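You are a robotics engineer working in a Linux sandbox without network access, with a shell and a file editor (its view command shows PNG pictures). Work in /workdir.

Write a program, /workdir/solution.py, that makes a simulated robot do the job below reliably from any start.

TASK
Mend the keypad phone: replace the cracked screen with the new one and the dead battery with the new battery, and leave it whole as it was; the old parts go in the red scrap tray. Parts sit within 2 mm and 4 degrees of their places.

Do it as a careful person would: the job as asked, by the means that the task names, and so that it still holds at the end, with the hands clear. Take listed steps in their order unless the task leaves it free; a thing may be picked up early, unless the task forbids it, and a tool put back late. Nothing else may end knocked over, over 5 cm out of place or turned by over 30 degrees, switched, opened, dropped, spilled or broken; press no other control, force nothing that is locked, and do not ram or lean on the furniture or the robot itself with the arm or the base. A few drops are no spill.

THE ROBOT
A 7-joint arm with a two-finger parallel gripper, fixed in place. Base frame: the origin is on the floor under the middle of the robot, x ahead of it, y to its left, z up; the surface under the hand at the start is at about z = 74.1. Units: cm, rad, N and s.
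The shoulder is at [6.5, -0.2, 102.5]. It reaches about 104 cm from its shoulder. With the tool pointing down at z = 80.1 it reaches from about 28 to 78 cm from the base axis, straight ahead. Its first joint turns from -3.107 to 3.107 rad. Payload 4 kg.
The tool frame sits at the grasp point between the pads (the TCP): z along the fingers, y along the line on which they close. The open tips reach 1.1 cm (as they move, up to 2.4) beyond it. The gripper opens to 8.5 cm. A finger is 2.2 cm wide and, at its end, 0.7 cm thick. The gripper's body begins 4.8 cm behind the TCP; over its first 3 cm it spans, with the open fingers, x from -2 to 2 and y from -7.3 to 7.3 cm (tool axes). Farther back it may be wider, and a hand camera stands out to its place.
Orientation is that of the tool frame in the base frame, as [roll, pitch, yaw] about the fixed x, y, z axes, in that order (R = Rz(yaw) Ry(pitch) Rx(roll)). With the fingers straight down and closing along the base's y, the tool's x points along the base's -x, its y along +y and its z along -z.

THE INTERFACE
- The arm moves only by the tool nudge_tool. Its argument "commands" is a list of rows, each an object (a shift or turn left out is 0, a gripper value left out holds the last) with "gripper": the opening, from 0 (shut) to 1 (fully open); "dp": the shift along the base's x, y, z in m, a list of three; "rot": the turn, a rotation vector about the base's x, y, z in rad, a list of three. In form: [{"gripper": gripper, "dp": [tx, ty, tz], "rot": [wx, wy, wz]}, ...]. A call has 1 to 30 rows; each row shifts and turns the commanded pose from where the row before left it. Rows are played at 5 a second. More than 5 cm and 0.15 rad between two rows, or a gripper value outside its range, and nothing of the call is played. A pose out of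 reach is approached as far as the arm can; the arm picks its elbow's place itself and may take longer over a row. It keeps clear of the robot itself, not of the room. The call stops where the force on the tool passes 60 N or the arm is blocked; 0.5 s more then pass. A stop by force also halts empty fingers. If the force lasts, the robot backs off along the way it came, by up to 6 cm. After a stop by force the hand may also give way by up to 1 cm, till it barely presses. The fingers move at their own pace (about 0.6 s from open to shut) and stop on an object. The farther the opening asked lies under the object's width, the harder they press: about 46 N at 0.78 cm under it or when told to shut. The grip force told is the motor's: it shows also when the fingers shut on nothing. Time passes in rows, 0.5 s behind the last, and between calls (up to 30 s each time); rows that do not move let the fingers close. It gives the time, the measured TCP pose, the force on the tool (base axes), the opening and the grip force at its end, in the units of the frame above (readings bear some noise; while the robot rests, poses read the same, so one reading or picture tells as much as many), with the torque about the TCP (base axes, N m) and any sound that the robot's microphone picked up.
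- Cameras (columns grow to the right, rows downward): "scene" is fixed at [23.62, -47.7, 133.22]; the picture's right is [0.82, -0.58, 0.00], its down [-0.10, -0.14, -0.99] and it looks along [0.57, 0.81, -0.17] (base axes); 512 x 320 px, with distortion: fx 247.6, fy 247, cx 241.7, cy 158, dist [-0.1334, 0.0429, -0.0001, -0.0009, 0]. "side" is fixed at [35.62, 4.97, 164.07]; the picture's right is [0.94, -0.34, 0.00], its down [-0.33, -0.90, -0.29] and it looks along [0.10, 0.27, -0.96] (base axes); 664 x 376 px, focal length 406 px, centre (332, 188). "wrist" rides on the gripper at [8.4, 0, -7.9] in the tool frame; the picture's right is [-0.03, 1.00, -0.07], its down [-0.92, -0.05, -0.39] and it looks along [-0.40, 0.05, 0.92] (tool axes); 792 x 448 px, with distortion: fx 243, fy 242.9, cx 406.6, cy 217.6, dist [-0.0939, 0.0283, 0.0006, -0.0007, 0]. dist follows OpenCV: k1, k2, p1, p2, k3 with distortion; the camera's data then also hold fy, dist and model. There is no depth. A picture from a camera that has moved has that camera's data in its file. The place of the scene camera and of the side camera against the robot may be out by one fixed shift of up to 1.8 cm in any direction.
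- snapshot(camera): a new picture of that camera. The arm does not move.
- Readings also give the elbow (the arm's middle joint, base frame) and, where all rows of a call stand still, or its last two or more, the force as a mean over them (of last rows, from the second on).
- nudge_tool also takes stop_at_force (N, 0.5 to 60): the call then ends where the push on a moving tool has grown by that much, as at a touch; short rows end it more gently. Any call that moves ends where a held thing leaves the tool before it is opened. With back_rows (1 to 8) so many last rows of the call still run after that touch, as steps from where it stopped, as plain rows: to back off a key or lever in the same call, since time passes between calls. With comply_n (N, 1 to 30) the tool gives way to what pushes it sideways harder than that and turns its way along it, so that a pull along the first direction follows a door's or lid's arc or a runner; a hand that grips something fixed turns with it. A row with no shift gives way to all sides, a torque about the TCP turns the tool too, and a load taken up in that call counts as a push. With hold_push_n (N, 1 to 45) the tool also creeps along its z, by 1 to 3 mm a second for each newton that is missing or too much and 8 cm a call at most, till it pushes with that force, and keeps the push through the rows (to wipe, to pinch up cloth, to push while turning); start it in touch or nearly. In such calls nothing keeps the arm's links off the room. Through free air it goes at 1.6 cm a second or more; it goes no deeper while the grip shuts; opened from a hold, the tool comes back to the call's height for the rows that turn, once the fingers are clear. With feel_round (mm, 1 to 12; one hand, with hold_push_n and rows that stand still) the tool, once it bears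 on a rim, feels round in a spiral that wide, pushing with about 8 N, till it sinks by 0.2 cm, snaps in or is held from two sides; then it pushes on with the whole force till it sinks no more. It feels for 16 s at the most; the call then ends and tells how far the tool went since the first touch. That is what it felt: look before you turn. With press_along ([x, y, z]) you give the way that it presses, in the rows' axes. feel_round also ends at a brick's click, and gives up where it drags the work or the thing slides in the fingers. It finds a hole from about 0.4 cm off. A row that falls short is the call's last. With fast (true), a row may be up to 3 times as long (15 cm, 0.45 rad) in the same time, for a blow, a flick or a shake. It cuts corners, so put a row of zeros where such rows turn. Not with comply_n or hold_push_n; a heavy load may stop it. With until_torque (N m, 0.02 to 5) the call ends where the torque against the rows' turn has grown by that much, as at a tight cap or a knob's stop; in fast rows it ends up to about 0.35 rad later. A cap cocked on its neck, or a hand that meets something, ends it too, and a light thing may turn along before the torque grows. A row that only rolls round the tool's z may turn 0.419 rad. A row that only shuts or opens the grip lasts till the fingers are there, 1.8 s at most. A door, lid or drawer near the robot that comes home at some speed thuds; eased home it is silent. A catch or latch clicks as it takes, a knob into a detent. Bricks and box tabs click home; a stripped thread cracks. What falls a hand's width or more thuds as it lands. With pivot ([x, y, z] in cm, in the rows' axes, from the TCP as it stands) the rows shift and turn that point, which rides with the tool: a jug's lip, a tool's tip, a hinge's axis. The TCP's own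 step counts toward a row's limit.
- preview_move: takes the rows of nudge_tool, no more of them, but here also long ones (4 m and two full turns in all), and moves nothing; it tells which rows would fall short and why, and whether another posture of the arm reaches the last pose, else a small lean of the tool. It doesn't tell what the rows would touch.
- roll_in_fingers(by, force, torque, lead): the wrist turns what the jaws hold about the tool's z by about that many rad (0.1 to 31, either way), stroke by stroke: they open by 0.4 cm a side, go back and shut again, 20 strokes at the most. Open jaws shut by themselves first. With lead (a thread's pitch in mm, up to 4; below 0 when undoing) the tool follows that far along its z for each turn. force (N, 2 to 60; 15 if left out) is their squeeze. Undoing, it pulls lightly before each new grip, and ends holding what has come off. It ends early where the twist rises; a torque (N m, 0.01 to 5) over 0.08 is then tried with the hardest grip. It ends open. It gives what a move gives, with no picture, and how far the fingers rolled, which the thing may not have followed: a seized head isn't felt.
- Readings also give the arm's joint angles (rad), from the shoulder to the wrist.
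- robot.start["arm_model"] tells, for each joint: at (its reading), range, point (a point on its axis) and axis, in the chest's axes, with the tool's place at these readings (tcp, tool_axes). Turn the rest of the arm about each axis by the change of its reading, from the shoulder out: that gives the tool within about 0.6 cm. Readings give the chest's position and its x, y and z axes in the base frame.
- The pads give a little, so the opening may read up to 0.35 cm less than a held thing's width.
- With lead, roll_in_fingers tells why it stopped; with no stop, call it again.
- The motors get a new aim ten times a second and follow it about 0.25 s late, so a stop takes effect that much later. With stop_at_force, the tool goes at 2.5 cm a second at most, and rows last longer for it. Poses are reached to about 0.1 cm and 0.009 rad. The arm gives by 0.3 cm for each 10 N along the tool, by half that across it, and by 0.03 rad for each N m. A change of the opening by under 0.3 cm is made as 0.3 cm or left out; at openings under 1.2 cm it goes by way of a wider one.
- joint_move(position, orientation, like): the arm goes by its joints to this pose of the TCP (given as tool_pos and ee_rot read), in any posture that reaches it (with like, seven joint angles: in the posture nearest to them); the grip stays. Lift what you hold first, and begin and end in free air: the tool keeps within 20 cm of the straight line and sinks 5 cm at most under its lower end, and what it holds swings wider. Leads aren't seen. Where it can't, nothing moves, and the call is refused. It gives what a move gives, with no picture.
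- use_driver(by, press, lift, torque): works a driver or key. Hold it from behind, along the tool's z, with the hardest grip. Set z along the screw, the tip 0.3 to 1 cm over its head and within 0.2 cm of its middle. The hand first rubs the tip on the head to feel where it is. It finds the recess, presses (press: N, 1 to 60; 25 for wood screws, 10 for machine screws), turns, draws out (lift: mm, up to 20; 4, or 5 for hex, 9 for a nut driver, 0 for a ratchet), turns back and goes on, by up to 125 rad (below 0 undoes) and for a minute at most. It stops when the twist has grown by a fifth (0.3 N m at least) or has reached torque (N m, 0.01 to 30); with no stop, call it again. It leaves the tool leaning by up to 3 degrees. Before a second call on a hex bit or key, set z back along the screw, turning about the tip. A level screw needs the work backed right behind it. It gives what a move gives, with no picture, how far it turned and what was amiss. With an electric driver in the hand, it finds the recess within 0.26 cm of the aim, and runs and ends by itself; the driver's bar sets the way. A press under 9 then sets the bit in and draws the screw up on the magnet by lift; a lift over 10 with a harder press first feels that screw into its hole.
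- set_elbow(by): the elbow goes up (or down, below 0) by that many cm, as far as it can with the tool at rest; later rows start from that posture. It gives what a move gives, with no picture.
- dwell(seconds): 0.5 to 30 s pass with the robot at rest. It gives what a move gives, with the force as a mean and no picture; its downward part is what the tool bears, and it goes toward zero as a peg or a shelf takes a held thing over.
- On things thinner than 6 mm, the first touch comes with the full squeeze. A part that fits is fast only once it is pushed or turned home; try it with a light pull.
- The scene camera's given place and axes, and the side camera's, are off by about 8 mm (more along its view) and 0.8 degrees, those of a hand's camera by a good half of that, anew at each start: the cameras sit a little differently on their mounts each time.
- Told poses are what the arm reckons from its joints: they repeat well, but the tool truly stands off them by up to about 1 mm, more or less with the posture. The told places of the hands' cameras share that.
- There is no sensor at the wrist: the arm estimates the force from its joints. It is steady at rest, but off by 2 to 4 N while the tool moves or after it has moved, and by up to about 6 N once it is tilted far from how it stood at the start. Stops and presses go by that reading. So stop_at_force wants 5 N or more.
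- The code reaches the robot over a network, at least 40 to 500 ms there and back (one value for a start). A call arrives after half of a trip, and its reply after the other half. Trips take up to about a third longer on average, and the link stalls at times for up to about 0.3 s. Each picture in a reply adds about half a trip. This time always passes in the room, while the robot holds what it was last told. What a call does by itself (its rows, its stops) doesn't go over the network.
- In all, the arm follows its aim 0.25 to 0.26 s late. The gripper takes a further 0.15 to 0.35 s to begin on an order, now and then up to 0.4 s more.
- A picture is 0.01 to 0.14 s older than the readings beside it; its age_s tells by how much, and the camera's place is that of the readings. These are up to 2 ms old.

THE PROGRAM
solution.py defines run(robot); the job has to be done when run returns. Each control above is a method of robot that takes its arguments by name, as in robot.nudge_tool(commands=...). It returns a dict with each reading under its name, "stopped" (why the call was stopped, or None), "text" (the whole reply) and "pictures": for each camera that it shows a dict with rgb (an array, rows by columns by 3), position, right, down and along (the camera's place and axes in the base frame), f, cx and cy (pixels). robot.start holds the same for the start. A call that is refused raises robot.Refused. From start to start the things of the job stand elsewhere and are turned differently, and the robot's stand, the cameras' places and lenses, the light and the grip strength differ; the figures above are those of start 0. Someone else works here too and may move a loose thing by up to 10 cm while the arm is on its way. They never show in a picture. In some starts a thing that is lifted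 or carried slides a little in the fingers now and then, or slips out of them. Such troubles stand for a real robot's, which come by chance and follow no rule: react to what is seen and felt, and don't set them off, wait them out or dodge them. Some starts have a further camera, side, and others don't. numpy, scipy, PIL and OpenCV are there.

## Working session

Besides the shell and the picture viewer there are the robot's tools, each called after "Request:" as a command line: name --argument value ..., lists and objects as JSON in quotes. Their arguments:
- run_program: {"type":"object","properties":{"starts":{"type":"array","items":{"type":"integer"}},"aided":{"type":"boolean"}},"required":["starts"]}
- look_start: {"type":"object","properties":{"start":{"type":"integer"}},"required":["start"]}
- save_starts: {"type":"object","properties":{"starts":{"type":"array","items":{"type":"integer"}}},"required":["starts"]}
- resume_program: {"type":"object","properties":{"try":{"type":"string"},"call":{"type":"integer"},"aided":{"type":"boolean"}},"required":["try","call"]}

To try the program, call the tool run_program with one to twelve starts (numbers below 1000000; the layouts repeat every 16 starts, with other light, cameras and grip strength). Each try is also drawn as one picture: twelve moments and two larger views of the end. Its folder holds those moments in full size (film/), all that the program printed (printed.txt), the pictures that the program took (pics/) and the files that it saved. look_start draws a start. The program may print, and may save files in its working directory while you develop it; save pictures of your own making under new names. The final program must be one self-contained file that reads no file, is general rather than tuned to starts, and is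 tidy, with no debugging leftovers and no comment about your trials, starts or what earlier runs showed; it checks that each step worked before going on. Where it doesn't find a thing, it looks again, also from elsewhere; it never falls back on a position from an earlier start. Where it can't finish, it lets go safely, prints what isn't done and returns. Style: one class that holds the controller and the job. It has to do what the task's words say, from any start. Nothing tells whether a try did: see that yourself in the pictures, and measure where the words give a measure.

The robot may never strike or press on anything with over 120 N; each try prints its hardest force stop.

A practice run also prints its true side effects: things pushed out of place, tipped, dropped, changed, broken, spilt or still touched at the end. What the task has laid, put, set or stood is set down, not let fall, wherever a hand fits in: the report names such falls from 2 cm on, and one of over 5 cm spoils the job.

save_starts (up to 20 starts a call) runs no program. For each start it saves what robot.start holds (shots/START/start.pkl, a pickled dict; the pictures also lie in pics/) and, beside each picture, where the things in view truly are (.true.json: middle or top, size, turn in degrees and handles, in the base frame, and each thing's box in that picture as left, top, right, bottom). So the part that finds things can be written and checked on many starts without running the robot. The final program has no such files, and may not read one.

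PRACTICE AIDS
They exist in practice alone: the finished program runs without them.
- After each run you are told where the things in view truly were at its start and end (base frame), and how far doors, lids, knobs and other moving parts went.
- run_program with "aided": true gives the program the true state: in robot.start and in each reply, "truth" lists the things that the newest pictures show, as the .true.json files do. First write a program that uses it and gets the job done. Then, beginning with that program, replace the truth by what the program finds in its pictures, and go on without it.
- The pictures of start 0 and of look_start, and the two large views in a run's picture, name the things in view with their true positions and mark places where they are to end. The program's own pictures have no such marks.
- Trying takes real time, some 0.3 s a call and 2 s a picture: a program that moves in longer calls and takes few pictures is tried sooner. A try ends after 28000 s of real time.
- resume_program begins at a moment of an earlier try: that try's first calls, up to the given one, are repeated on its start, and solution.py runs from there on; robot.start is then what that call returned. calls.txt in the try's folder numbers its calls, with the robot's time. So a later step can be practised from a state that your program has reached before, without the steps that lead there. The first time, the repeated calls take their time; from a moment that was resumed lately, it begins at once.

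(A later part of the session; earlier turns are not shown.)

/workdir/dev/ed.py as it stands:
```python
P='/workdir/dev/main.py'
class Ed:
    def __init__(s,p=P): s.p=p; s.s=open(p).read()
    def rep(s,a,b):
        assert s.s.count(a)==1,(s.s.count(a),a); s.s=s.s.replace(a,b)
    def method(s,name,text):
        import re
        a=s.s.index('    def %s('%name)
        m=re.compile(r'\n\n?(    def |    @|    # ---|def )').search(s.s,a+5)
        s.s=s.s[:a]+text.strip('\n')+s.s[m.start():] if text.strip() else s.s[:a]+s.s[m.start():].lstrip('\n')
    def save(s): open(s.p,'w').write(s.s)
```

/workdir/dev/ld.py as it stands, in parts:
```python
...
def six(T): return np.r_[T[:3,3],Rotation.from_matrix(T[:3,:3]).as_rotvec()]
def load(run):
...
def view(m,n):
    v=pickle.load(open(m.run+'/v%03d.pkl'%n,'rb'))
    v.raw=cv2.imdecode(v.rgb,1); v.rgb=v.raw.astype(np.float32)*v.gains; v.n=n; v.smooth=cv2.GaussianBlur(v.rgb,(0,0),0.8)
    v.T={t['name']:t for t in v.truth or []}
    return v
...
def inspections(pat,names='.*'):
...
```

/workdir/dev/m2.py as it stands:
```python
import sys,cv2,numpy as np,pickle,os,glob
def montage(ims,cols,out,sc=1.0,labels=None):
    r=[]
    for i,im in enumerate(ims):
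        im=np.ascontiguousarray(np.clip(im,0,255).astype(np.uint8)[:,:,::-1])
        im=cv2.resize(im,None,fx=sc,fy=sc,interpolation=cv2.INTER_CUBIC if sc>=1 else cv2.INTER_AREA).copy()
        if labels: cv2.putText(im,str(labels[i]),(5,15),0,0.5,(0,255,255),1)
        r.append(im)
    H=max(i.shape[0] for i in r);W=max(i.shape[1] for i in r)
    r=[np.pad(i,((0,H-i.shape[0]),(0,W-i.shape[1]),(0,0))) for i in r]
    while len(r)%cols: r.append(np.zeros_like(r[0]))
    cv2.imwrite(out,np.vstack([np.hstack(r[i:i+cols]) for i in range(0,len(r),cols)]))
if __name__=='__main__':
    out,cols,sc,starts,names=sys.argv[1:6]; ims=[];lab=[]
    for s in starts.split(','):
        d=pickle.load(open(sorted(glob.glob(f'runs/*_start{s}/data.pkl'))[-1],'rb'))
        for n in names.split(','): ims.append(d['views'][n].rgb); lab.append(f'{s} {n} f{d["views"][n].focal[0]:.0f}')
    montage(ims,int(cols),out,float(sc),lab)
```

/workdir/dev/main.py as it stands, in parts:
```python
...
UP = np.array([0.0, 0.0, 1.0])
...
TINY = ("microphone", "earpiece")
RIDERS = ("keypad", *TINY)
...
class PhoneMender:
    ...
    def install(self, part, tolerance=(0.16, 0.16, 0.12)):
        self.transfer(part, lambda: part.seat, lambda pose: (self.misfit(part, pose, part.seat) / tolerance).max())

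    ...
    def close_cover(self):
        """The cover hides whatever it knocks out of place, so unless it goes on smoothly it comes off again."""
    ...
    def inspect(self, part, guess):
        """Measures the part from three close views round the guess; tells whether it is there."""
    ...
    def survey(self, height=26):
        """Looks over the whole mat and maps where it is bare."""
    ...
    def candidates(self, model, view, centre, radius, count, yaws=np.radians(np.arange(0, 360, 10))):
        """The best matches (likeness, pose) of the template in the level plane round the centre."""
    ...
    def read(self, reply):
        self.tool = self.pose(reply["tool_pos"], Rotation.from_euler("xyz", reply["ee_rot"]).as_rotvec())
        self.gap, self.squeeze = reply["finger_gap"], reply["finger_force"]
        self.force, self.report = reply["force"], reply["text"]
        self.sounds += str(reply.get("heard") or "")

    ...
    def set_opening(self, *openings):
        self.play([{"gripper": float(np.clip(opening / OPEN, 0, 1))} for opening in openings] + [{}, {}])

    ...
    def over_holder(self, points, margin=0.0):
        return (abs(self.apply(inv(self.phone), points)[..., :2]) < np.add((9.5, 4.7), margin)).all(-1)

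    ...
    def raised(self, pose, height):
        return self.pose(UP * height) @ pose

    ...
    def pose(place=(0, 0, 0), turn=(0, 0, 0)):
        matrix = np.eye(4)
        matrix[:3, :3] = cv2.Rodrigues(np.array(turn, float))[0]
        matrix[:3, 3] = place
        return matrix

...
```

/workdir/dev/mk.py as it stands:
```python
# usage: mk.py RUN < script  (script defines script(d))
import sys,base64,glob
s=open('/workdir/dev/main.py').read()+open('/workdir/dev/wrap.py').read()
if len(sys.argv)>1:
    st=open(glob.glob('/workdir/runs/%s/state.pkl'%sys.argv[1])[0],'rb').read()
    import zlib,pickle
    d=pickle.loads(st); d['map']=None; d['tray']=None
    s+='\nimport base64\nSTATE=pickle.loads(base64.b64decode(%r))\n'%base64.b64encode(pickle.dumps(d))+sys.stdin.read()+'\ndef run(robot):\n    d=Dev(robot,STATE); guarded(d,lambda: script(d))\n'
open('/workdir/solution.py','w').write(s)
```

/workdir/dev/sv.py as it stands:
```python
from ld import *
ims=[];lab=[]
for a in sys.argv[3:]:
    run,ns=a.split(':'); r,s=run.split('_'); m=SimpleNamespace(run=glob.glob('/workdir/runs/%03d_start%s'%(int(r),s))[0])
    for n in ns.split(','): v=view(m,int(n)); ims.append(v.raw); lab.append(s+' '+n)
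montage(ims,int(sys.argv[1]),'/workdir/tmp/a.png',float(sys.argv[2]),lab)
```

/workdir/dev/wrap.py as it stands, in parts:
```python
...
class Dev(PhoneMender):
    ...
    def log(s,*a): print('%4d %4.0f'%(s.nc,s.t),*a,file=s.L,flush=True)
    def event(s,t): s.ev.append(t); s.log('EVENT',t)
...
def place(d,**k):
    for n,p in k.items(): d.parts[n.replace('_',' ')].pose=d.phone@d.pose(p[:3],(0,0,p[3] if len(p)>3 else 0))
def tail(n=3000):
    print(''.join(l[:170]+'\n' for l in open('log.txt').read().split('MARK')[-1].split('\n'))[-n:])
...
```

```bash
cd /workdir/dev; cat > e.py <<'E'
from ed import Ed
e=Ed()
e.rep('''        self.install_riders()

    def install_riders(self):
        for name in RIDERS:
            self.install(self.parts[name], (0.125, 0.125, 0.22))
''','''        for name in RIDERS:
            self.install(self.parts[name], (0.125, 0.125, 0.22))
''')
e.rep('''            self.install(self.parts["new screen"])
            self.install_riders()
''','''            for name in ("new screen", *RIDERS):
                self.install(self.parts[name], 0.22)
''')
e.rep('''        for name in {"cover": (), "microphone": ("cover", "keypad")}.get(part.name, ("cover",)):
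            other = self.parts[name]
            blocks.append((other.pose, (*other.size[:2] / 2, other.model.points[:, 2].max() * self.scale)))
''','''        for other in (self.parts["cover"], self.parts[NEIGHBOURS.get(part.name, part.name)]):
            if other is not part and other.pose is not None:
                blocks.append((other.pose, (*other.size[:2] / 2, other.model.points[:, 2].max() * self.scale)))
''')
e.rep('''RIDERS = ("keypad", *TINY)
''','''RIDERS = ("keypad", *TINY)
NEIGHBOURS = {"microphone": "keypad", "earpiece": "new screen"}
''')
e.save()
E
python e.py; for s in 172 178 182; do grep -n "inspect cover\|inspect earpiece" ../runs/051_start$s/log.txt | tail -3 | cut -c1-170; done
cat > s2.py <<'E'
def script(d):
    d.survey()
    for n in ('new screen','new battery'): d.parts[n].pose=d.parts[n].seat
    place(d,cover=COVER_AT)
    carry=d.carry; drops=list(DROPS)
    def bad(part,goal):
        if part.name=='cover' and goal is part.seat and drops:
            x,y=drops.pop(0); seat=part.seat; part.seat=seat@d.pose((x,y,0)); carry(part,part.seat); part.seat=seat
            d.set_opening(d.gap+0.6); d.event('let fall'); return False
        return carry(part,goal)
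    d.carry=bad
    d.log('MARK'); 
    try: d.close_cover()
    finally: tail(3500)
E
```

```text
60: 461  512 inspect earpiece True views [91, 92, 93] first 0.85 best 0.85 seat [ 0.011 -0.027  0.058  0.     0.    -0.002] h 4.52 moved [ 0.   -0.05  0.09] true [ 0.14 -
61: 470  519 inspect cover True views [94, 95, 96] first 0.77 best 0.77 out [ -8.99  -12.998  -3.552   0.      0.     -0.004] h 0.00 moved [-0.05 -0.03  0.  ] true [ 0.11
68: 507  558 inspect cover True views [99, 100, 101] first 0.85 best 0.85 seat [ 0.026 -0.035 -0.015  0.     0.     0.004] h 3.54 moved [ 0.03 -0.04  0.01] true [ 0.12 -0
60: 457  593 inspect earpiece True views [91, 92, 93] first 0.83 best 0.83 seat [-0.029 -0.011  0.081  0.     0.     0.015] h 4.61 moved [ 0.02 -0.01  0.05] true [-0.    
61: 466  602 inspect cover True views [94, 95, 96] first 0.89 best 0.89 out [-8.027 13.028 -3.569  0.     0.     0.003] h 0.00 moved [-0.    0.03  0.  ] true [-0.06  0.03
68: 502  649 inspect cover True views [99, 100, 101] first 0.89 best 0.89 seat [-0.042  0.022 -0.007  0.     0.    -0.004] h 3.56 moved [-0.06  0.    0.  ] true [-0.03  0
61: 463  525 inspect earpiece True views [94, 95, 96] first 0.88 best 0.88 seat [-0.015 -0.053 -0.004  0.     0.    -0.006] h 4.40 moved [-0.02 -0.01  0.01] true [-0.    
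62: 472  532 inspect cover True views [97, 98, 99] first 0.78 best 0.78 out [  0.077 -13.032  -3.535   0.      0.     -0.   ] h 0.00 moved [ 0.01 -0.01  0.  ] true [ 0.09
69: 506  570 inspect cover True views [102, 103, 104] first 0.85 best 0.85 seat [-0.019 -0.019 -0.016  0.     0.     0.007] h 3.52 moved [-0.04 -0.04  0.02] true [ 0.08  
```

```bash
cd /workdir/dev; (echo "COVER_AT=(-9,-13,-3.43); DROPS=[(0,1.5)]"; cat s2.py) | python mk.py 051_start172
```

```text
(no output)
```

Request:
resume_program --try "051_start172" --call 470 --aided true

```text
start 172: the program ran to its end; ended at 865 s after 238 calls; force stops 0; side effects: none; picture: runs/052_start172/film.png
truly, at the start (base frame, cm): new battery middle [63.9, 46.6, 74.7], turned -52.0 degrees; new screen middle [59.0, 52.9, 74.5], turned -52.0 degrees; keypad middle [41.9, 49.5, 78.1], turned -31.0 degrees; front cover middle [43.3, 51.9, 77.5], turned -31.0 degrees; cracked screen middle [44.5, 53.9, 77.9], turned -31.0 degrees; scrap tray top [17.6, 59.6, 73.6], turned -31.0 degrees
truly, at the end (base frame, cm): new battery middle [42.8, 51.2, 77.0], turned -31.0 degrees; new screen middle [44.5, 54.0, 77.9], turned -31.0 degrees; main board middle [43.3, 52.0, 77.7], turned -31.0 degrees; keypad middle [41.8, 49.6, 78.1], turned -31.0 degrees; earpiece middle [46.1, 56.7, 77.9], turned -31.0 degrees; front cover middle [34.4, 57.1, 74.7], turned 146.0 degrees; cracked screen middle [20.0, 58.2, 73.9], turned -31.0 degrees; dead battery middle [15.3, 61.2, 74.1], turned -31.0 degrees; scrap tray top [17.6, 59.6, 73.6], turned -31.0 degrees; parts rest middle [29.5, 68.0, 73.8], turned -29.0 degrees; red scrap tray middle [17.6, 59.6, 74.5], turned -31.0 degrees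; leaflet middle [62.6, 70.9, 86.8], turned -37.0 degrees
 h 4.45 moved [-0.01 -0.02 -0.01] true [ 0.06 -0.02 -0.
  30  546 inspect microphone True views [7, 8, 9] first 0.91 best 0.91 seat [ 0.042 -0.021 -0.038  0.     0.    -0.012] h 4.42 moved [ 0.04 -0.02 -0.04] true [ 0.08  0.02
  39  553 inspect earpiece True views [10, 11, 12] first 0.88 best 0.88 seat [ 0.007 -0.019 -0.015  0.     0.    -0.005] h 4.45 moved [ 0.01 -0.02 -0.01] true [ 0.13 -0.0
  48  562 inspect cover True views [13, 14, 15] first 0.79 best 0.79 out [ -8.978 -12.998  -3.552   0.      0.     -0.004] h 0.00 moved [0.02 0.   0.  ] true [ 0.12 -0.09
  48  562 grasp cover [0 0 0] cost 8.0 [ 0.    0.    2.22  0.   -0.    0.  ]
  56  572 pick cover True view 16 gap-w -0.01 ff 92.6 lag -0.01 [-0.6, -0.6, 0.3]
  56  572 carry cover to [0.   1.5  0.12 0.   0.   0.  ]
  59  580 EVENT let fall
  73  592 inspect cover False views [17, 18, 19] first 0.28 best 0.59
  73  592 EVENT miss cover
  94  632 inspect cover False views [24, 25, 26] first 0.42 best 0.42
  94  632 EVENT miss cover
 103  642 inspect cover False views [27, 28, 29] first 0.40 best 0.46
 103  642 EVENT miss cover
 112  656 inspect cover False views [30, 31, 32] first 0.35 best 0.50
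 112  656 EVENT miss cover
 133  697 inspect cover False views [37, 38, 39] first 0.33 best 0.43
 133  697 EVENT miss cover
 142  709 inspect cover False views [40, 41, 42] first 0.36 best 0.44
 142  709 EVENT miss cover
 151  721 inspect cover False views [43, 44, 45] first 0.50 best 0.50
 151  721 EVENT miss cover
 160  732 inspect cover False views [46, 47, 48] first 0.00 best 0.40
 160  732 EVENT miss cover
 181  772 inspect cover False views [53, 54, 55] first 0.29 best 0.49
 181  772 EVENT miss cover
 190  784 inspect cover False views [56, 57, 58] first 0.37 best 0.41
 190  784 EVENT miss cover
 199  799 inspect cover False views [59, 60, 61] first 0.29 best 0.41
 199  799 EVENT miss cover
 220  837 inspect cover False views [66, 67, 68] first 0.00 best 0.40
 220  837 EVENT miss cover
 229  852 inspect cover False views [69, 70, 71] first 0.30 best 0.39
 229  852 EVENT miss cover
 238  864 inspect cover False views [72, 73, 74] first 0.36 best 0.44
 238  864 EVENT miss cover


^^
  File "solution.py", line 541, in locate
    raise RuntimeError(f"the {part.name} is not to be found")
RuntimeError: the cover is not to be found

cpu 118 picks 1 let fall|miss cover|miss cover|miss cover|miss cover|miss cover|miss cover|miss cover|miss cover|miss cover|miss cover|miss cover|miss cover|miss cover|miss cover
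```

```bash
cd /workdir/dev; python sv.py 2 1 52_172:17,19; python -c "
from ld import *
m=load('052_start172'); v=view(m,17); print(v.T['front cover'])"; grep -h -A1 "EVENT DROP" ../runs/0[1-5]*/log.txt | grep -c DROP; grep "carry failed" ../runs/0[1-5]*/log.txt | cut -c9-90
```

```text
{'name': 'front cover', 'centre': [34.4, 57.1, 74.7], 'size': [5.8, 13.1, 1.8], 'yaw': 146.0, 'tilt': 175, 'foot_top_z': [73.2, 76.2]}
15
013_start51/log.txt: 248   241 EVENT carry failed dead battery
013_start54/log.txt: 137   147 EVENT carry failed cracked screen
015_start54/log.txt: 187   206 EVENT carry failed board
015_start62/log.txt: 430   536 EVENT carry failed new screen
034_start114/log.txt: 132  146 EVENT carry failed cracked screen
034_start118/log.txt: 294  318 EVENT carry failed new battery
037_start136/log.txt: 134  181 EVENT carry failed cracked screen
037_start136/log.txt: 368  480 EVENT carry failed new battery
037_start148/log.txt: 425  694 EVENT carry failed new screen
040_start54/log.txt:  50  444 EVENT carry failed dead battery
043_start54/log.txt: 217  695 EVENT carry failed keypad
043_start54/log.txt: 245  722 EVENT carry failed keypad
048_start155/log.txt: 430  558 EVENT carry failed new screen
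049_start162/log.txt: 131  197 EVENT carry failed cracked screen
051_start177/log.txt: 343  458 EVENT carry failed board
051_start179/log.txt: 292  332 EVENT carry failed new battery
051_start180/log.txt: 130  147 EVENT carry failed cracked screen
```

View /workdir/tmp/a.png

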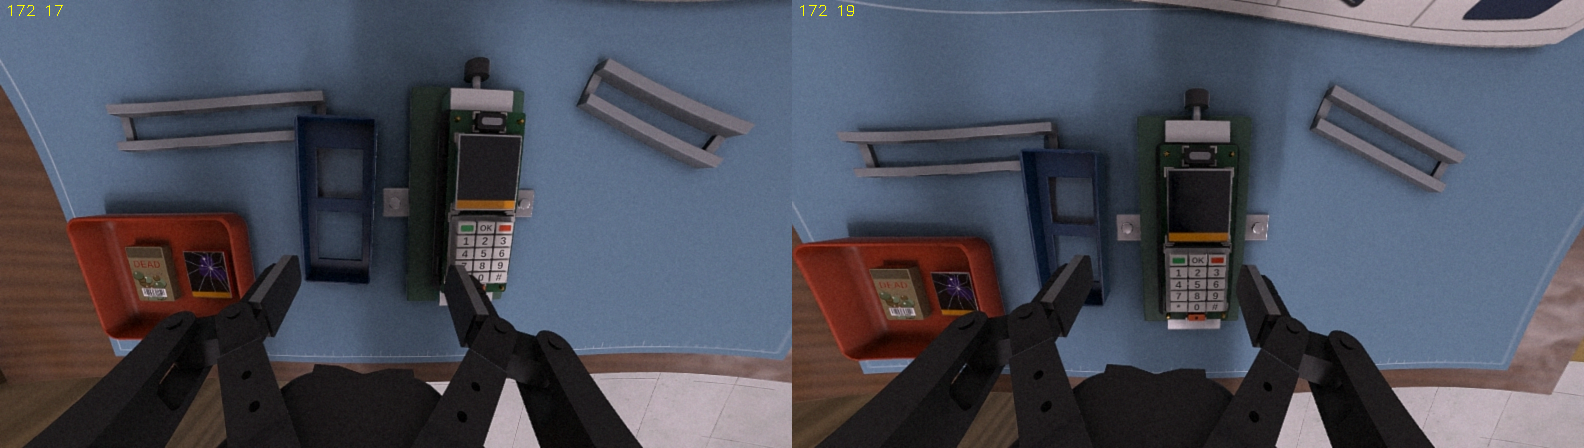

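```bash
cd /workdir/dev; rm -rf ../runs/*/pics; (echo "COVER_AT=(-9,-13,-3.43); DROPS=[(0.4,0.15)]"; cat s2.py) | python mk.py 051_start172
```

```text
(no output)
```

Request:
resume_program --try "051_start172" --call 470 --aided true

```text
start 172: the program ran to its end; ended at 860 s after 244 calls; force stops 0; side effects: none; picture: runs/053_start172/film.png
truly, at the start (base frame, cm): new battery middle [63.9, 46.6, 74.7], turned -52.0 degrees; new screen middle [59.0, 52.9, 74.5], turned -52.0 degrees; keypad middle [41.9, 49.5, 78.1], turned -31.0 degrees; front cover middle [43.3, 51.9, 77.5], turned -31.0 degrees; cracked screen middle [44.5, 53.9, 77.9], turned -31.0 degrees; scrap tray top [17.6, 59.6, 73.6], turned -31.0 degrees
truly, at the end (base frame, cm): new screen middle [44.5, 54.0, 77.9], turned -31.0 degrees; main board middle [43.3, 52.0, 77.7], turned -31.0 degrees; keypad middle [41.9, 49.5, 78.1], turned -31.0 degrees; earpiece middle [46.2, 56.7, 77.9], turned -31.0 degrees; front cover middle [43.3, 51.9, 77.6], turned -31.0 degrees; cracked screen middle [20.0, 58.2, 73.9], turned -31.0 degrees; dead battery middle [15.3, 61.2, 74.1], turned -31.0 degrees; scrap tray top [17.6, 59.6, 73.6], turned -31.0 degrees; parts rest middle [29.5, 67.9, 73.8], turned -30.0 degrees; red scrap tray middle [17.6, 59.6, 74.5], turned -31.0 degrees; leaflet middle [62.6, 70.9, 86.8], turned -37.0 degrees
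0.002] h 4.40 moved [-0.02 -0.01 -0.06] true [ 0.05 -0.03 -0.
  30  545 inspect microphone True views [7, 8, 9] first 0.91 best 0.91 seat [ 0.021 -0.015 -0.098  0.     0.    -0.013] h 4.36 moved [ 0.02 -0.02 -0.1 ] true [ 0.07  0.  
  39  552 inspect earpiece True views [10, 11, 12] first 0.87 best 0.87 seat [-0.015 -0.014 -0.046  0.     0.    -0.002] h 4.42 moved [-0.01 -0.01 -0.05] true [ 0.12 -0.1
  48  558 inspect cover True views [13, 14, 15] first 0.80 best 0.80 out [ -8.969 -12.991  -3.552   0.      0.     -0.004] h 0.00 moved [0.03 0.01 0.  ] true [ 0.11 -0.08
  48  558 grasp cover [0 0 0] cost 8.0 [0.   0.   2.22 0.   0.   0.  ]
  61  573 pick cover True view 16 gap-w -0.01 ff 92.0 lag 0.03 [-0.2, -0.7, -1.3]
  61  573 carry cover to [0.4  0.15 0.12 0.   0.   0.  ]
  65  581 EVENT let fall
  79  593 inspect cover False views [17, 18, 19] first 0.35 best 0.37
  79  593 EVENT miss cover
 100  632 inspect cover False views [24, 25, 26] first 0.29 best 0.45
 100  632 EVENT miss cover
 109  646 inspect cover False views [27, 28, 29] first 0.35 best 0.50
 109  646 EVENT miss cover
 118  663 inspect cover False views [30, 31, 32] first 0.44 best 0.44
 118  663 EVENT miss cover
 139  700 inspect cover False views [37, 38, 39] first 0.35 best 0.50
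 139  700 EVENT miss cover
 148  712 inspect cover False views [40, 41, 42] first 0.36 best 0.45
 148  712 EVENT miss cover
 157  722 inspect cover False views [43, 44, 45] first 0.34 best 0.47
 157  722 EVENT miss cover
 166  734 inspect cover False views [46, 47, 48] first 0.00 best 0.38
 166  734 EVENT miss cover
 187  774 inspect cover False views [53, 54, 55] first 0.34 best 0.51
 187  774 EVENT miss cover
 196  785 inspect cover False views [56, 57, 58] first 0.36 best 0.37
 196  785 EVENT miss cover
 205  800 inspect cover False views [59, 60, 61] first 0.42 best 0.42
 205  800 EVENT miss cover
 226  837 inspect cover False views [66, 67, 68] first 0.22 best 0.50
 226  837 EVENT miss cover
 235  848 inspect cover False views [69, 70, 71] first 0.29 best 0.39
 235  848 EVENT miss cover
 244  860 inspect cover False views [72, 73, 74] first 0.38 best 0.38
 244  860 EVENT miss cover


^^
  File "solution.py", line 541, in locate
    raise RuntimeError(f"the {part.name} is not to be found")
RuntimeError: the cover is not to be found

cpu 119 picks 1 let fall|miss cover|miss cover|miss cover|miss cover|miss cover|miss cover|miss cover|miss cover|miss cover|miss cover|miss cover|miss cover|miss cover|miss cover
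```

```bash
cd /workdir/dev; python sv.py 2 1 53_172:17,19; python -c "
from ld import *
m=load('053_start172'); v=view(m,17); print(v.T['front cover'])"; cat ../runs/053_start172/calls.txt | sed -n 530,540p | cut -c1-200
```

```text
{'name': 'front cover', 'centre': [43.3, 51.9, 77.6], 'size': [5.8, 13.1, 1.8], 'yaw': -31.0, 'tilt': 0, 'foot_top_z': [76.8, 78.5]}
530 570.6 s nudge_tool
531 573.0 s nudge_tool
532 576.0 s nudge_tool
533 577.8 s nudge_tool
534 579.2 s nudge_tool
535 580.8 s nudge_tool
536 581.6 s nudge_tool
537 583.2 s nudge_tool
538 584.4 s nudge_tool
539 585.6 s nudge_tool
540 587.0 s nudge_tool
```

View /workdir/tmp/a.png

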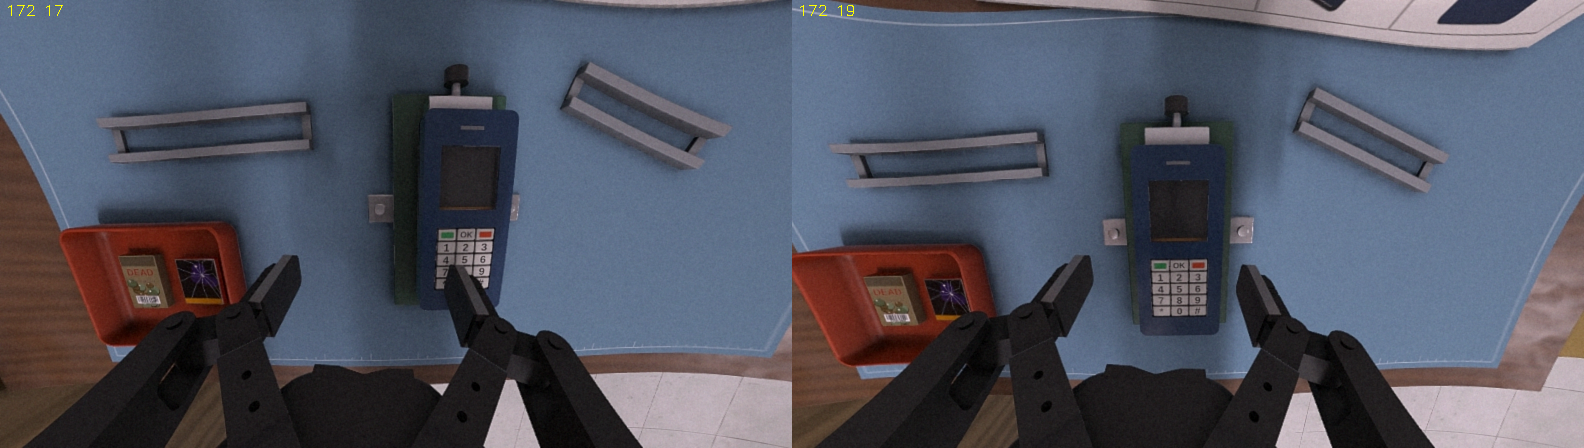

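```bash
cd /workdir/dev; cp main.py main_053.py; cat > e.py <<'E'
from ed import Ed
e=Ed()
e.rep('''                levels = {round(max(guess[2, 3], self.mat_z)), round(self.mat_z + 0.4)}
                for view, level in product(views, levels):
                    centre = np.append(guess[:2, 3], level + part.model.size[2])
                    for _, seed in self.candidates(part.model, view, centre, 12, 3):
                        other_score, other = self.recognise(part, views, seed)
                        if other_score > score + 0.02:
                            score, pose = other_score, other
''','''                for seed in self.seeds(part, views, guess):
                    other_score, other = self.recognise(part, views, seed)
                    if other_score > score + 0.02:
                        score, pose = other_score, other
''')
e.rep('''    def recognise(self, part, views, seed):''','''    def seeds(self, part, views, guess):
        """Poses in which a part may lie that has been moved from the guess, or has fallen from it."""
        levels = {round(max(guess[2, 3], self.mat_z)), round(self.mat_z + 0.4)}
        if self.over_holder(guess[:3, 3]):
            levels |= {round(part.seat[2, 3]), round(part.seat[2, 3] + 1)}
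            yield part.seat
        for level in levels:
            fallen = self.raised(guess, level - guess[2, 3])
            yield fallen
            for view in views:
                for _, seed in self.candidates(part.model, view, fallen[:3, 3] + UP * part.model.size[2], 12, 3):
                    yield seed

    def recognise(self, part, views, seed):''')
e.rep('''(self.mat_z + 0.4, self.phone[2, 3] + 1), 0.9)''','''(self.mat_z + 0.4, part.seat[2, 3]), 0.9)''')
e.save()
E
python e.py; cat > t9.py <<'E'
from ld import *
import time, main_053
from multiprocessing import Pool
def f(job):
    run,ns,name,off=job; out=[]
    for cls in (main_053.PhoneMender,main.PhoneMender):
        m=load(run); m.__class__=cls; vs=[view(m,n) for n in ns]; m.look_closely=lambda p: vs; part=m.parts[name]
        sc=[]; rec=m.recognise
        def r(*a): x=rec(*a); sc.append(x[0]); return x
        m.recognise=r; t=time.process_time(); ok=m.inspect(part,part.seat@m.pose(off))
        out.append('%s %.2f %s %.0fs'%(ok,max(sc),six(inv(part.seat)@part.pose).round(1) if ok else '',time.process_time()-t))
    return '%s %s %s | '%(run,ns[0],name)+' || '.join(out)
if __name__=='__main__':
    cv2.setNumThreads(1)
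    jobs=[('053_start172',(17,18,19),'cover',(0.4,0.15,3.7))]
    for run in ('051_start172','051_start174','051_start181'):
        L=list(inspections(run,'cover|dead battery|new screen|board'))
        closed=[x[3] for x in L if x[2].name=='cover' and x[5]=='seat'][-1]; bat=[x[3] for x in L if x[2].name=='dead battery'][0]; scr=[x[3] for x in L if x[2].name=='new screen' and x[5]=='seat'][0]; brd=[x[3] for x in L if x[2].name=='board'][0]
        jobs+=[(run,closed,'cover',(0,3,3.7))]+[(run,closed,n,(0,0,0)) for n in ('microphone','earpiece')]+[(run,scr,'cover',(0,0,3.7)),(run,brd,'new screen',(0,0,0.6)),(run,bat,'new battery',(0,0,1))]
    print('\n'.join(Pool(4).map(f,jobs,1)))
E
OMP_NUM_THREADS=1 timeout 550 python t9.py
```

```text
053_start172 17 cover | False 0.38  6s || True 0.83 [-0.  0. -0.  0.  0. -0.] 14s
051_start172 99 cover | False 0.37  6s || True 0.85 [ 0. -0. -0.  0.  0.  0.] 13s
051_start172 99 microphone | False 0.54  4s || False 0.55  6s
051_start172 99 earpiece | False 0.49  4s || False 0.49  6s
051_start172 85 cover | False 0.44  6s || False 0.44  13s
051_start172 33 new screen | False 0.48  5s || False 0.48  8s
051_start172 41 new battery | False 0.39  5s || False 0.46  8s
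051_start174 99 cover | False 0.31  7s || True 0.86 [ 0. -0. -0.  0.  0. -0.] 15s
051_start174 99 microphone | False 0.50  4s || False 0.50  6s
051_start174 99 earpiece | False 0.48  4s || False 0.48  7s
051_start174 85 cover | True 0.87 [ -0.  -13.1  -3.5   0.    0.    0. ] 10s || True 0.87 [ -0.  -13.1  -3.5   0.    0.    0. ] 17s
051_start174 33 new screen | False 0.09  5s || False 0.09  8s
051_start174 41 new battery | False 0.36  5s || False 0.39  8s
051_start181 99 cover | False 0.37  6s || True 0.86 [ 0.  -0.  -0.1  0.   0.   0. ] 13s
051_start181 99 microphone | False 0.48  4s || False 0.48  6s
051_start181 99 earpiece | False 0.23  4s || False 0.27  6s
051_start181 85 cover | True 0.86 [ -2.9 -12.   -3.6   0.    0.    0. ] 9s || True 0.86 [ -2.9 -12.   -3.6   0.    0.    0. ] 15s
051_start181 33 new screen | False 0.09  5s || False 0.14  7s
051_start181 41 new battery | False 0.37  5s || False 0.48  7s
```

```bash
cd /workdir/dev; rm -rf ../runs/*/pics; (echo "COVER_AT=(-9,-13,-3.43); DROPS=[(0.4,0.15),(0.8,-0.6)]"; sed 's/tail(3500)/print("".join(l[:150]+"\\n" for l in open("log.txt").read().split("\\n") if "cover" in l or "EVENT" in l)[-3500:])/' s2.py) | python mk.py 051_start172
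```

```text
(no output)
```

Request:
resume_program --try "051_start172" --call 470 --aided true

```text
start 172: the program ran to its end; ended at 1179 s after 492 calls; force stops 0; side effects: none; picture: runs/054_start172/film.png
truly, at the start (base frame, cm): new battery middle [63.9, 46.6, 74.7], turned -52.0 degrees; new screen middle [59.0, 52.9, 74.5], turned -52.0 degrees; keypad middle [41.9, 49.5, 78.1], turned -31.0 degrees; front cover middle [43.3, 51.9, 77.5], turned -31.0 degrees; cracked screen middle [44.5, 53.9, 77.9], turned -31.0 degrees; scrap tray top [17.6, 59.6, 73.6], turned -31.0 degrees
truly, at the end (base frame, cm): 
t fall
 198  739 inspect cover True views [44, 45, 46] first 0.27 best 0.66 out [  0.413 -10.331  -3.804   0.      0.     -0.024] h -0.25 moved [-0.4  -9.74 
 234  774 inspect cover True views [56, 57, 58] first 0.69 best 0.69 out [  0.395 -10.244  -3.884   0.031   0.146   3.122] h -0.33 moved [-0.02  0.09 
 246  792 grasp cover [3.14 0.2  1.5 ] cost 15.7 [-1.5   0.06  2.69  0.31  0.02  3.12]
 258  805 pick cover True view 63 gap-w 0.13 ff 91.4 lag 0.12 [-0.5, -1.2, 3.1]
 258  805 carry cover to [ -6.   -23.    -3.43   0.     0.     1.  ]
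 268  820 set_down cover [-0.11  0.07 -0.07  0.   -0.01  0.  ] [0.3, -1.2, 3.6]
 282  836 inspect cover True views [64, 65, 66] first 0.62 best 0.63 out [ -6.42  -22.763  -4.312  -0.147   0.316  -2.145] h -0.76 moved [ 0.08  0.4  
 318  873 inspect cover False views [76, 77, 78] first 0.58 best 0.59
 318  873 EVENT miss cover
 339  915 inspect cover False views [83, 84, 85] first 0.42 best 0.44
 339  915 EVENT miss cover
 348  927 inspect cover False views [86, 87, 88] first 0.36 best 0.49
 348  927 EVENT miss cover
 357  944 inspect cover False views [89, 90, 91] first 0.40 best 0.47
 357  944 EVENT miss cover
 378  983 inspect cover False views [96, 97, 98] first 0.32 best 0.50
 378  983 EVENT miss cover
 387  999 inspect cover False views [99, 100, 101] first 0.41 best 0.47
 387  999 EVENT miss cover
 396 1012 inspect cover False views [102, 103, 104] first 0.40 best 0.41
 396 1012 EVENT miss cover
 414 1037 inspect cover False views [108, 109, 110] first 0.00 best 0.65
 414 1037 EVENT miss cover
 435 1080 inspect cover False views [115, 116, 117] first 0.35 best 0.45
 435 1080 EVENT miss cover
 444 1095 inspect cover False views [118, 119, 120] first 0.00 best 0.46
 444 1095 EVENT miss cover
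 453 1112 inspect cover False views [121, 122, 123] first 0.38 best 0.42
 453 1112 EVENT miss cover
 474 1150 inspect cover False views [128, 129, 130] first 0.00 best 0.44
 474 1150 EVENT miss cover
 483 1164 inspect cover False views [131, 132, 133] first 0.31 best 0.44
 483 1164 EVENT miss cover
 492 1179 inspect cover False views [134, 135, 136] first 0.24 best 0.44
 492 1179 EVENT miss cover

^^
  File "solution.py", line 541, in locate
    raise RuntimeError(f"the {part.name} is not to be found")
RuntimeError: the cover is not to be found

cpu 190 picks 4 let fall|let fall|miss cover|miss cover|miss cover|miss cover|miss cover|miss cover|miss cover|miss cover|miss cover|miss cover|miss cover|miss cover|miss cover|miss cover
```

```bash
cd /workdir/dev; rm -rf ../runs/*/pics; grep "cover\|EVENT" ../runs/054_start172/log.txt | head -18 | cut -c1-170; python sv.py 2 1 54_172:46,58,66,78; python -c "
from ld import *
m=load('054_start172')
for n in (46,66): v=view(m,n); print(v.T.get('front cover'))"
```

```text
  48  560 inspect cover True views [13, 14, 15] first 0.80 best 0.80 out [ -8.979 -12.989  -3.552   0.      0.     -0.005] h 0.00 moved [0.02 0.01 0.  ] true [ 0.11 -0.09
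  48  560 grasp cover [0 0 0] cost 8.0 [ 0.   -0.    2.22  0.    0.   -0.  ]
  56  571 pick cover True view 16 gap-w -0.01 ff 92.6 lag -0.03 [-0.9, 0.7, 0.6]
  56  571 carry cover to [0.4  0.15 0.12 0.   0.   0.  ]
  60  578 EVENT let fall
  74  592 inspect cover True views [17, 18, 19] first 0.35 best 0.83 seat [ 0.023  0.006 -0.01   0.     0.    -0.009] h 3.54 moved [-0.44 -0.2  -3.67] true [ 0.08 -0.09  
  86  616 inspect cover True views [17, 18, 19] first 0.83 best 0.83 seat [ 0.023  0.006 -0.01   0.     0.    -0.009] h 3.54 moved [ 0. -0.  0.] true [ 0.08 -0.09  0.  ] 
  86  616 grasp cover [0 0 0] cost 8.0 [0.   0.   2.22 0.   0.   0.  ]
  98  631 pick cover True view 24 gap-w -0.01 ff 92.2 lag -0.04 [0.0, -0.3, -0.3]
  98  631 carry cover to [ -8.   -12.    -3.43   0.     0.    -0.2 ]
 108  644 set_down cover [ 0.02 -0.04 -0.01  0.   -0.    0.  ] [0.6, 0.5, 2.2]
 122  656 inspect cover True views [25, 26, 27] first 0.85 best 0.85 out [ -8.056 -12.069  -3.552   0.      0.     -0.189] h 0.00 moved [-0.06 -0.04  0.01] true [ 0.09 -0
 158  686 inspect cover True views [37, 38, 39] first 0.82 best 0.82 out [ -8.037 -12.054  -3.552   0.      0.     -0.189] h 0.00 moved [0.02 0.02 0.  ] true [ 0.09  0.  
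 158  686 grasp cover [0 0 0] cost 8.0 [-0.    0.    2.22 -0.   -0.   -0.  ]
 171  701 pick cover True view 40 gap-w -0.01 ff 92.0 lag 0.02 [-0.8, 0.0, 0.3]
 171  701 carry cover to [ 0.8  -0.6   0.12  0.    0.    0.  ]
 175  708 EVENT let fall
 198  739 inspect cover True views [44, 45, 46] first 0.27 best 0.66 out [  0.413 -10.331  -3.804   0.      0.     -0.024] h -0.25 moved [-0.4  -9.74 -7.54] true [ 0.25 -
{'name': 'front cover', 'centre': [52.2, 47.0, 74.1], 'size': [5.8, 13.1, 1.8], 'yaw': 148.0, 'tilt': 180, 'foot_top_z': [73.2, 75.0]}
None
```

View /workdir/tmp/a.png

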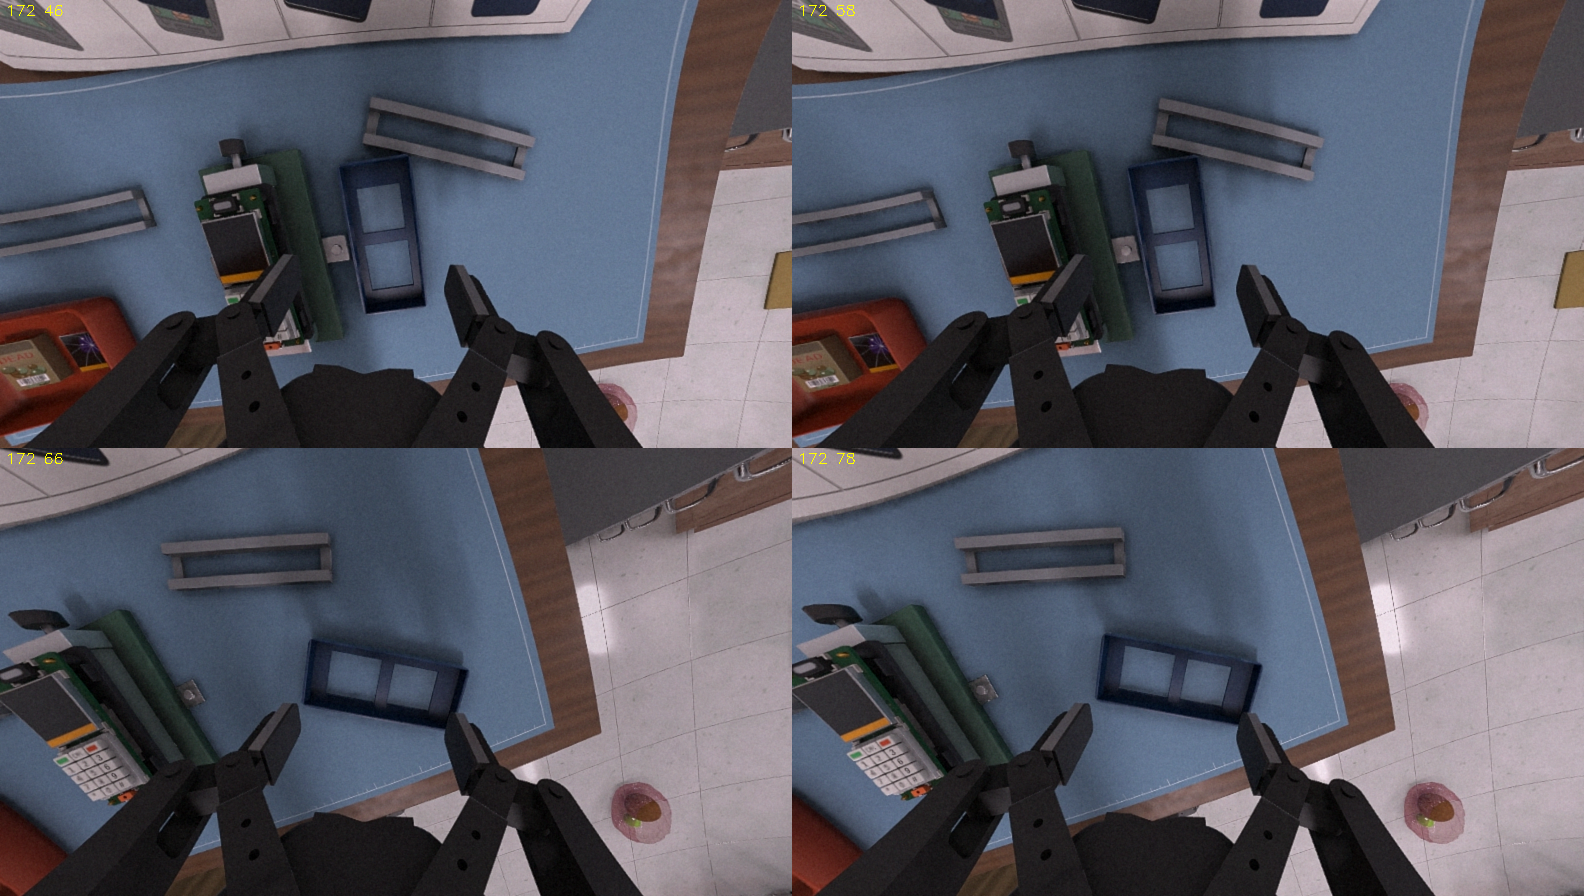

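```bash
cd /workdir/dev; wc -l main.py; awk 'length>120{print FILENAME":"FNR": "length": "$0}' main.py; python - <<'E'
import ast,re
s=open('main.py').read(); t=ast.parse(s)
defs=[n.name for n in ast.walk(t) if isinstance(n,ast.FunctionDef)]
print('unused defs',[d for d in defs if len(re.findall(r'\b%s\b'%d,s))<2])
names=[x.id for n in t.body if isinstance(n,ast.Assign) for tg in n.targets for x in ast.walk(tg) if isinstance(x,ast.Name)]
print('unused consts',[d for d in names if len(re.findall(r'\b%s\b'%d,s))<2])
for f in ast.walk(t):
    if isinstance(f,ast.FunctionDef):
        st={x.id for x in ast.walk(f) if isinstance(x,ast.Name) and isinstance(x.ctx,ast.Store)}|{a.arg for a in f.args.args}
        ld={x.id for x in ast.walk(f) if isinstance(x,ast.Name) and isinstance(x.ctx,ast.Load)}
        if st-ld-{'_'}: print(f.name,st-ld-{'_'})
E
grep -n "#" main.py
```

```text
1092 main.py
main.py:46: 125: BOARD = [(0, 0, 11.95, 4.78, 0.16, PCB), (2.19, 0, 2.21, 2.82, 0.16, SILVER), *BRACKETS, (-2.7, 0, 4.68, 4.18, None, SILVER)]
main.py:327: 121:             way = self.pose(part.pose[:3, 3] + more * shift * (1, 1, 0), more * turn * UP) @ self.pose(-part.pose[:3, 3])
main.py:485: 122:         for x, y, turn, lean in ((0, 0, 1.3, 0.5), (-1, 6, 0, 0.25), (1, 0, 0, 0), (-1, -6, 0, 0.25), (0, 0, -1.3, -0.1)):
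main.py:529: 121:         self.mat_tint = np.median(self.tint(self.colours(view, around) * self.gains)[self.visible(view, around)], axis=0)
main.py:740: 121:             wall=np.where(known[inside], 1, -1)[keep], face=face, face_tones=self.tones(colours[self.paint(look, face)]),
main.py:785: 122:         fits = [self.fit(model, views, self.pose(start[:3, 3], UP * self.heading(start)), (1, 1, 0.5, 0, 0, 0.3), reaches)
main.py:858: 122:             return pose @ self.pose(x[:3], x[3:6]), self.camera_fix @ self.pose(x[6:9], x[9:12]), self.scale * (1 + x[12])
main.py:933: 121:         return self.sample(cv2.GaussianBlur(view.rgb, (0, 0), blur) if blur else view.smooth, self.project(view, points))
main.py:1029: 121:         if distance < 28 or norm(wrist + 3 * UP) > 72.3 or np.cos(self.heading(tool) - self.azimuth(tool[:3, 3])) < -0.3:
unused defs ['run', '__init__']
unused consts ['TRAY', 'HOLDER']
20:# At this distance from the shoulder the hand can swing from leaning back to lying level.
28:# How things look from above, as rectangles painted in turn: x, y, length, width, height, colour.
29:# A window has no colour; a blotch without sharp edges has no height.
48:# The fingers close in steps, which spares a part the jolt: their openings against its width.
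51:# Per part: its look, its seat in the phone, where the fingertips take it (x, z), how they close,
52:# and the height in the phone at which it can pass in and out sideways, even if it sags in the fingers.
91:    # ------------------------------------------------------------------ the job
193:    # ------------------------------------------------------------------ handling a part
200:        # A tiny part that lies on the edge of its bracket, or askew in it, would jump out of the fingers.
239:            # The hand stays a little more upright than a tilted part, so that the mat leaves both fingers a hold.
324:            # The arm gives a little, so the hand goes farther than the part has to.
445:    # ------------------------------------------------------------------ finding things
594:            # These look the same from both ends.
711:    # ------------------------------------------------------------------ fitting a look to pictures
727:        # What lies beyond a rim is unknown, so any step counts there, unless a vivid colour ends at it.
761:        # Grain keeps blank areas from matching.
787:        # Things mostly lie level, so a tilted pose has to fit clearly better; tiny parts don't show their tilt.
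875:    # ------------------------------------------------------------------ pictures
949:    # ------------------------------------------------------------------ the arm
987:        # Empty fingers that come off what they pressed on are also reported as losing it.
1040:    # ------------------------------------------------------------------ geometry
```

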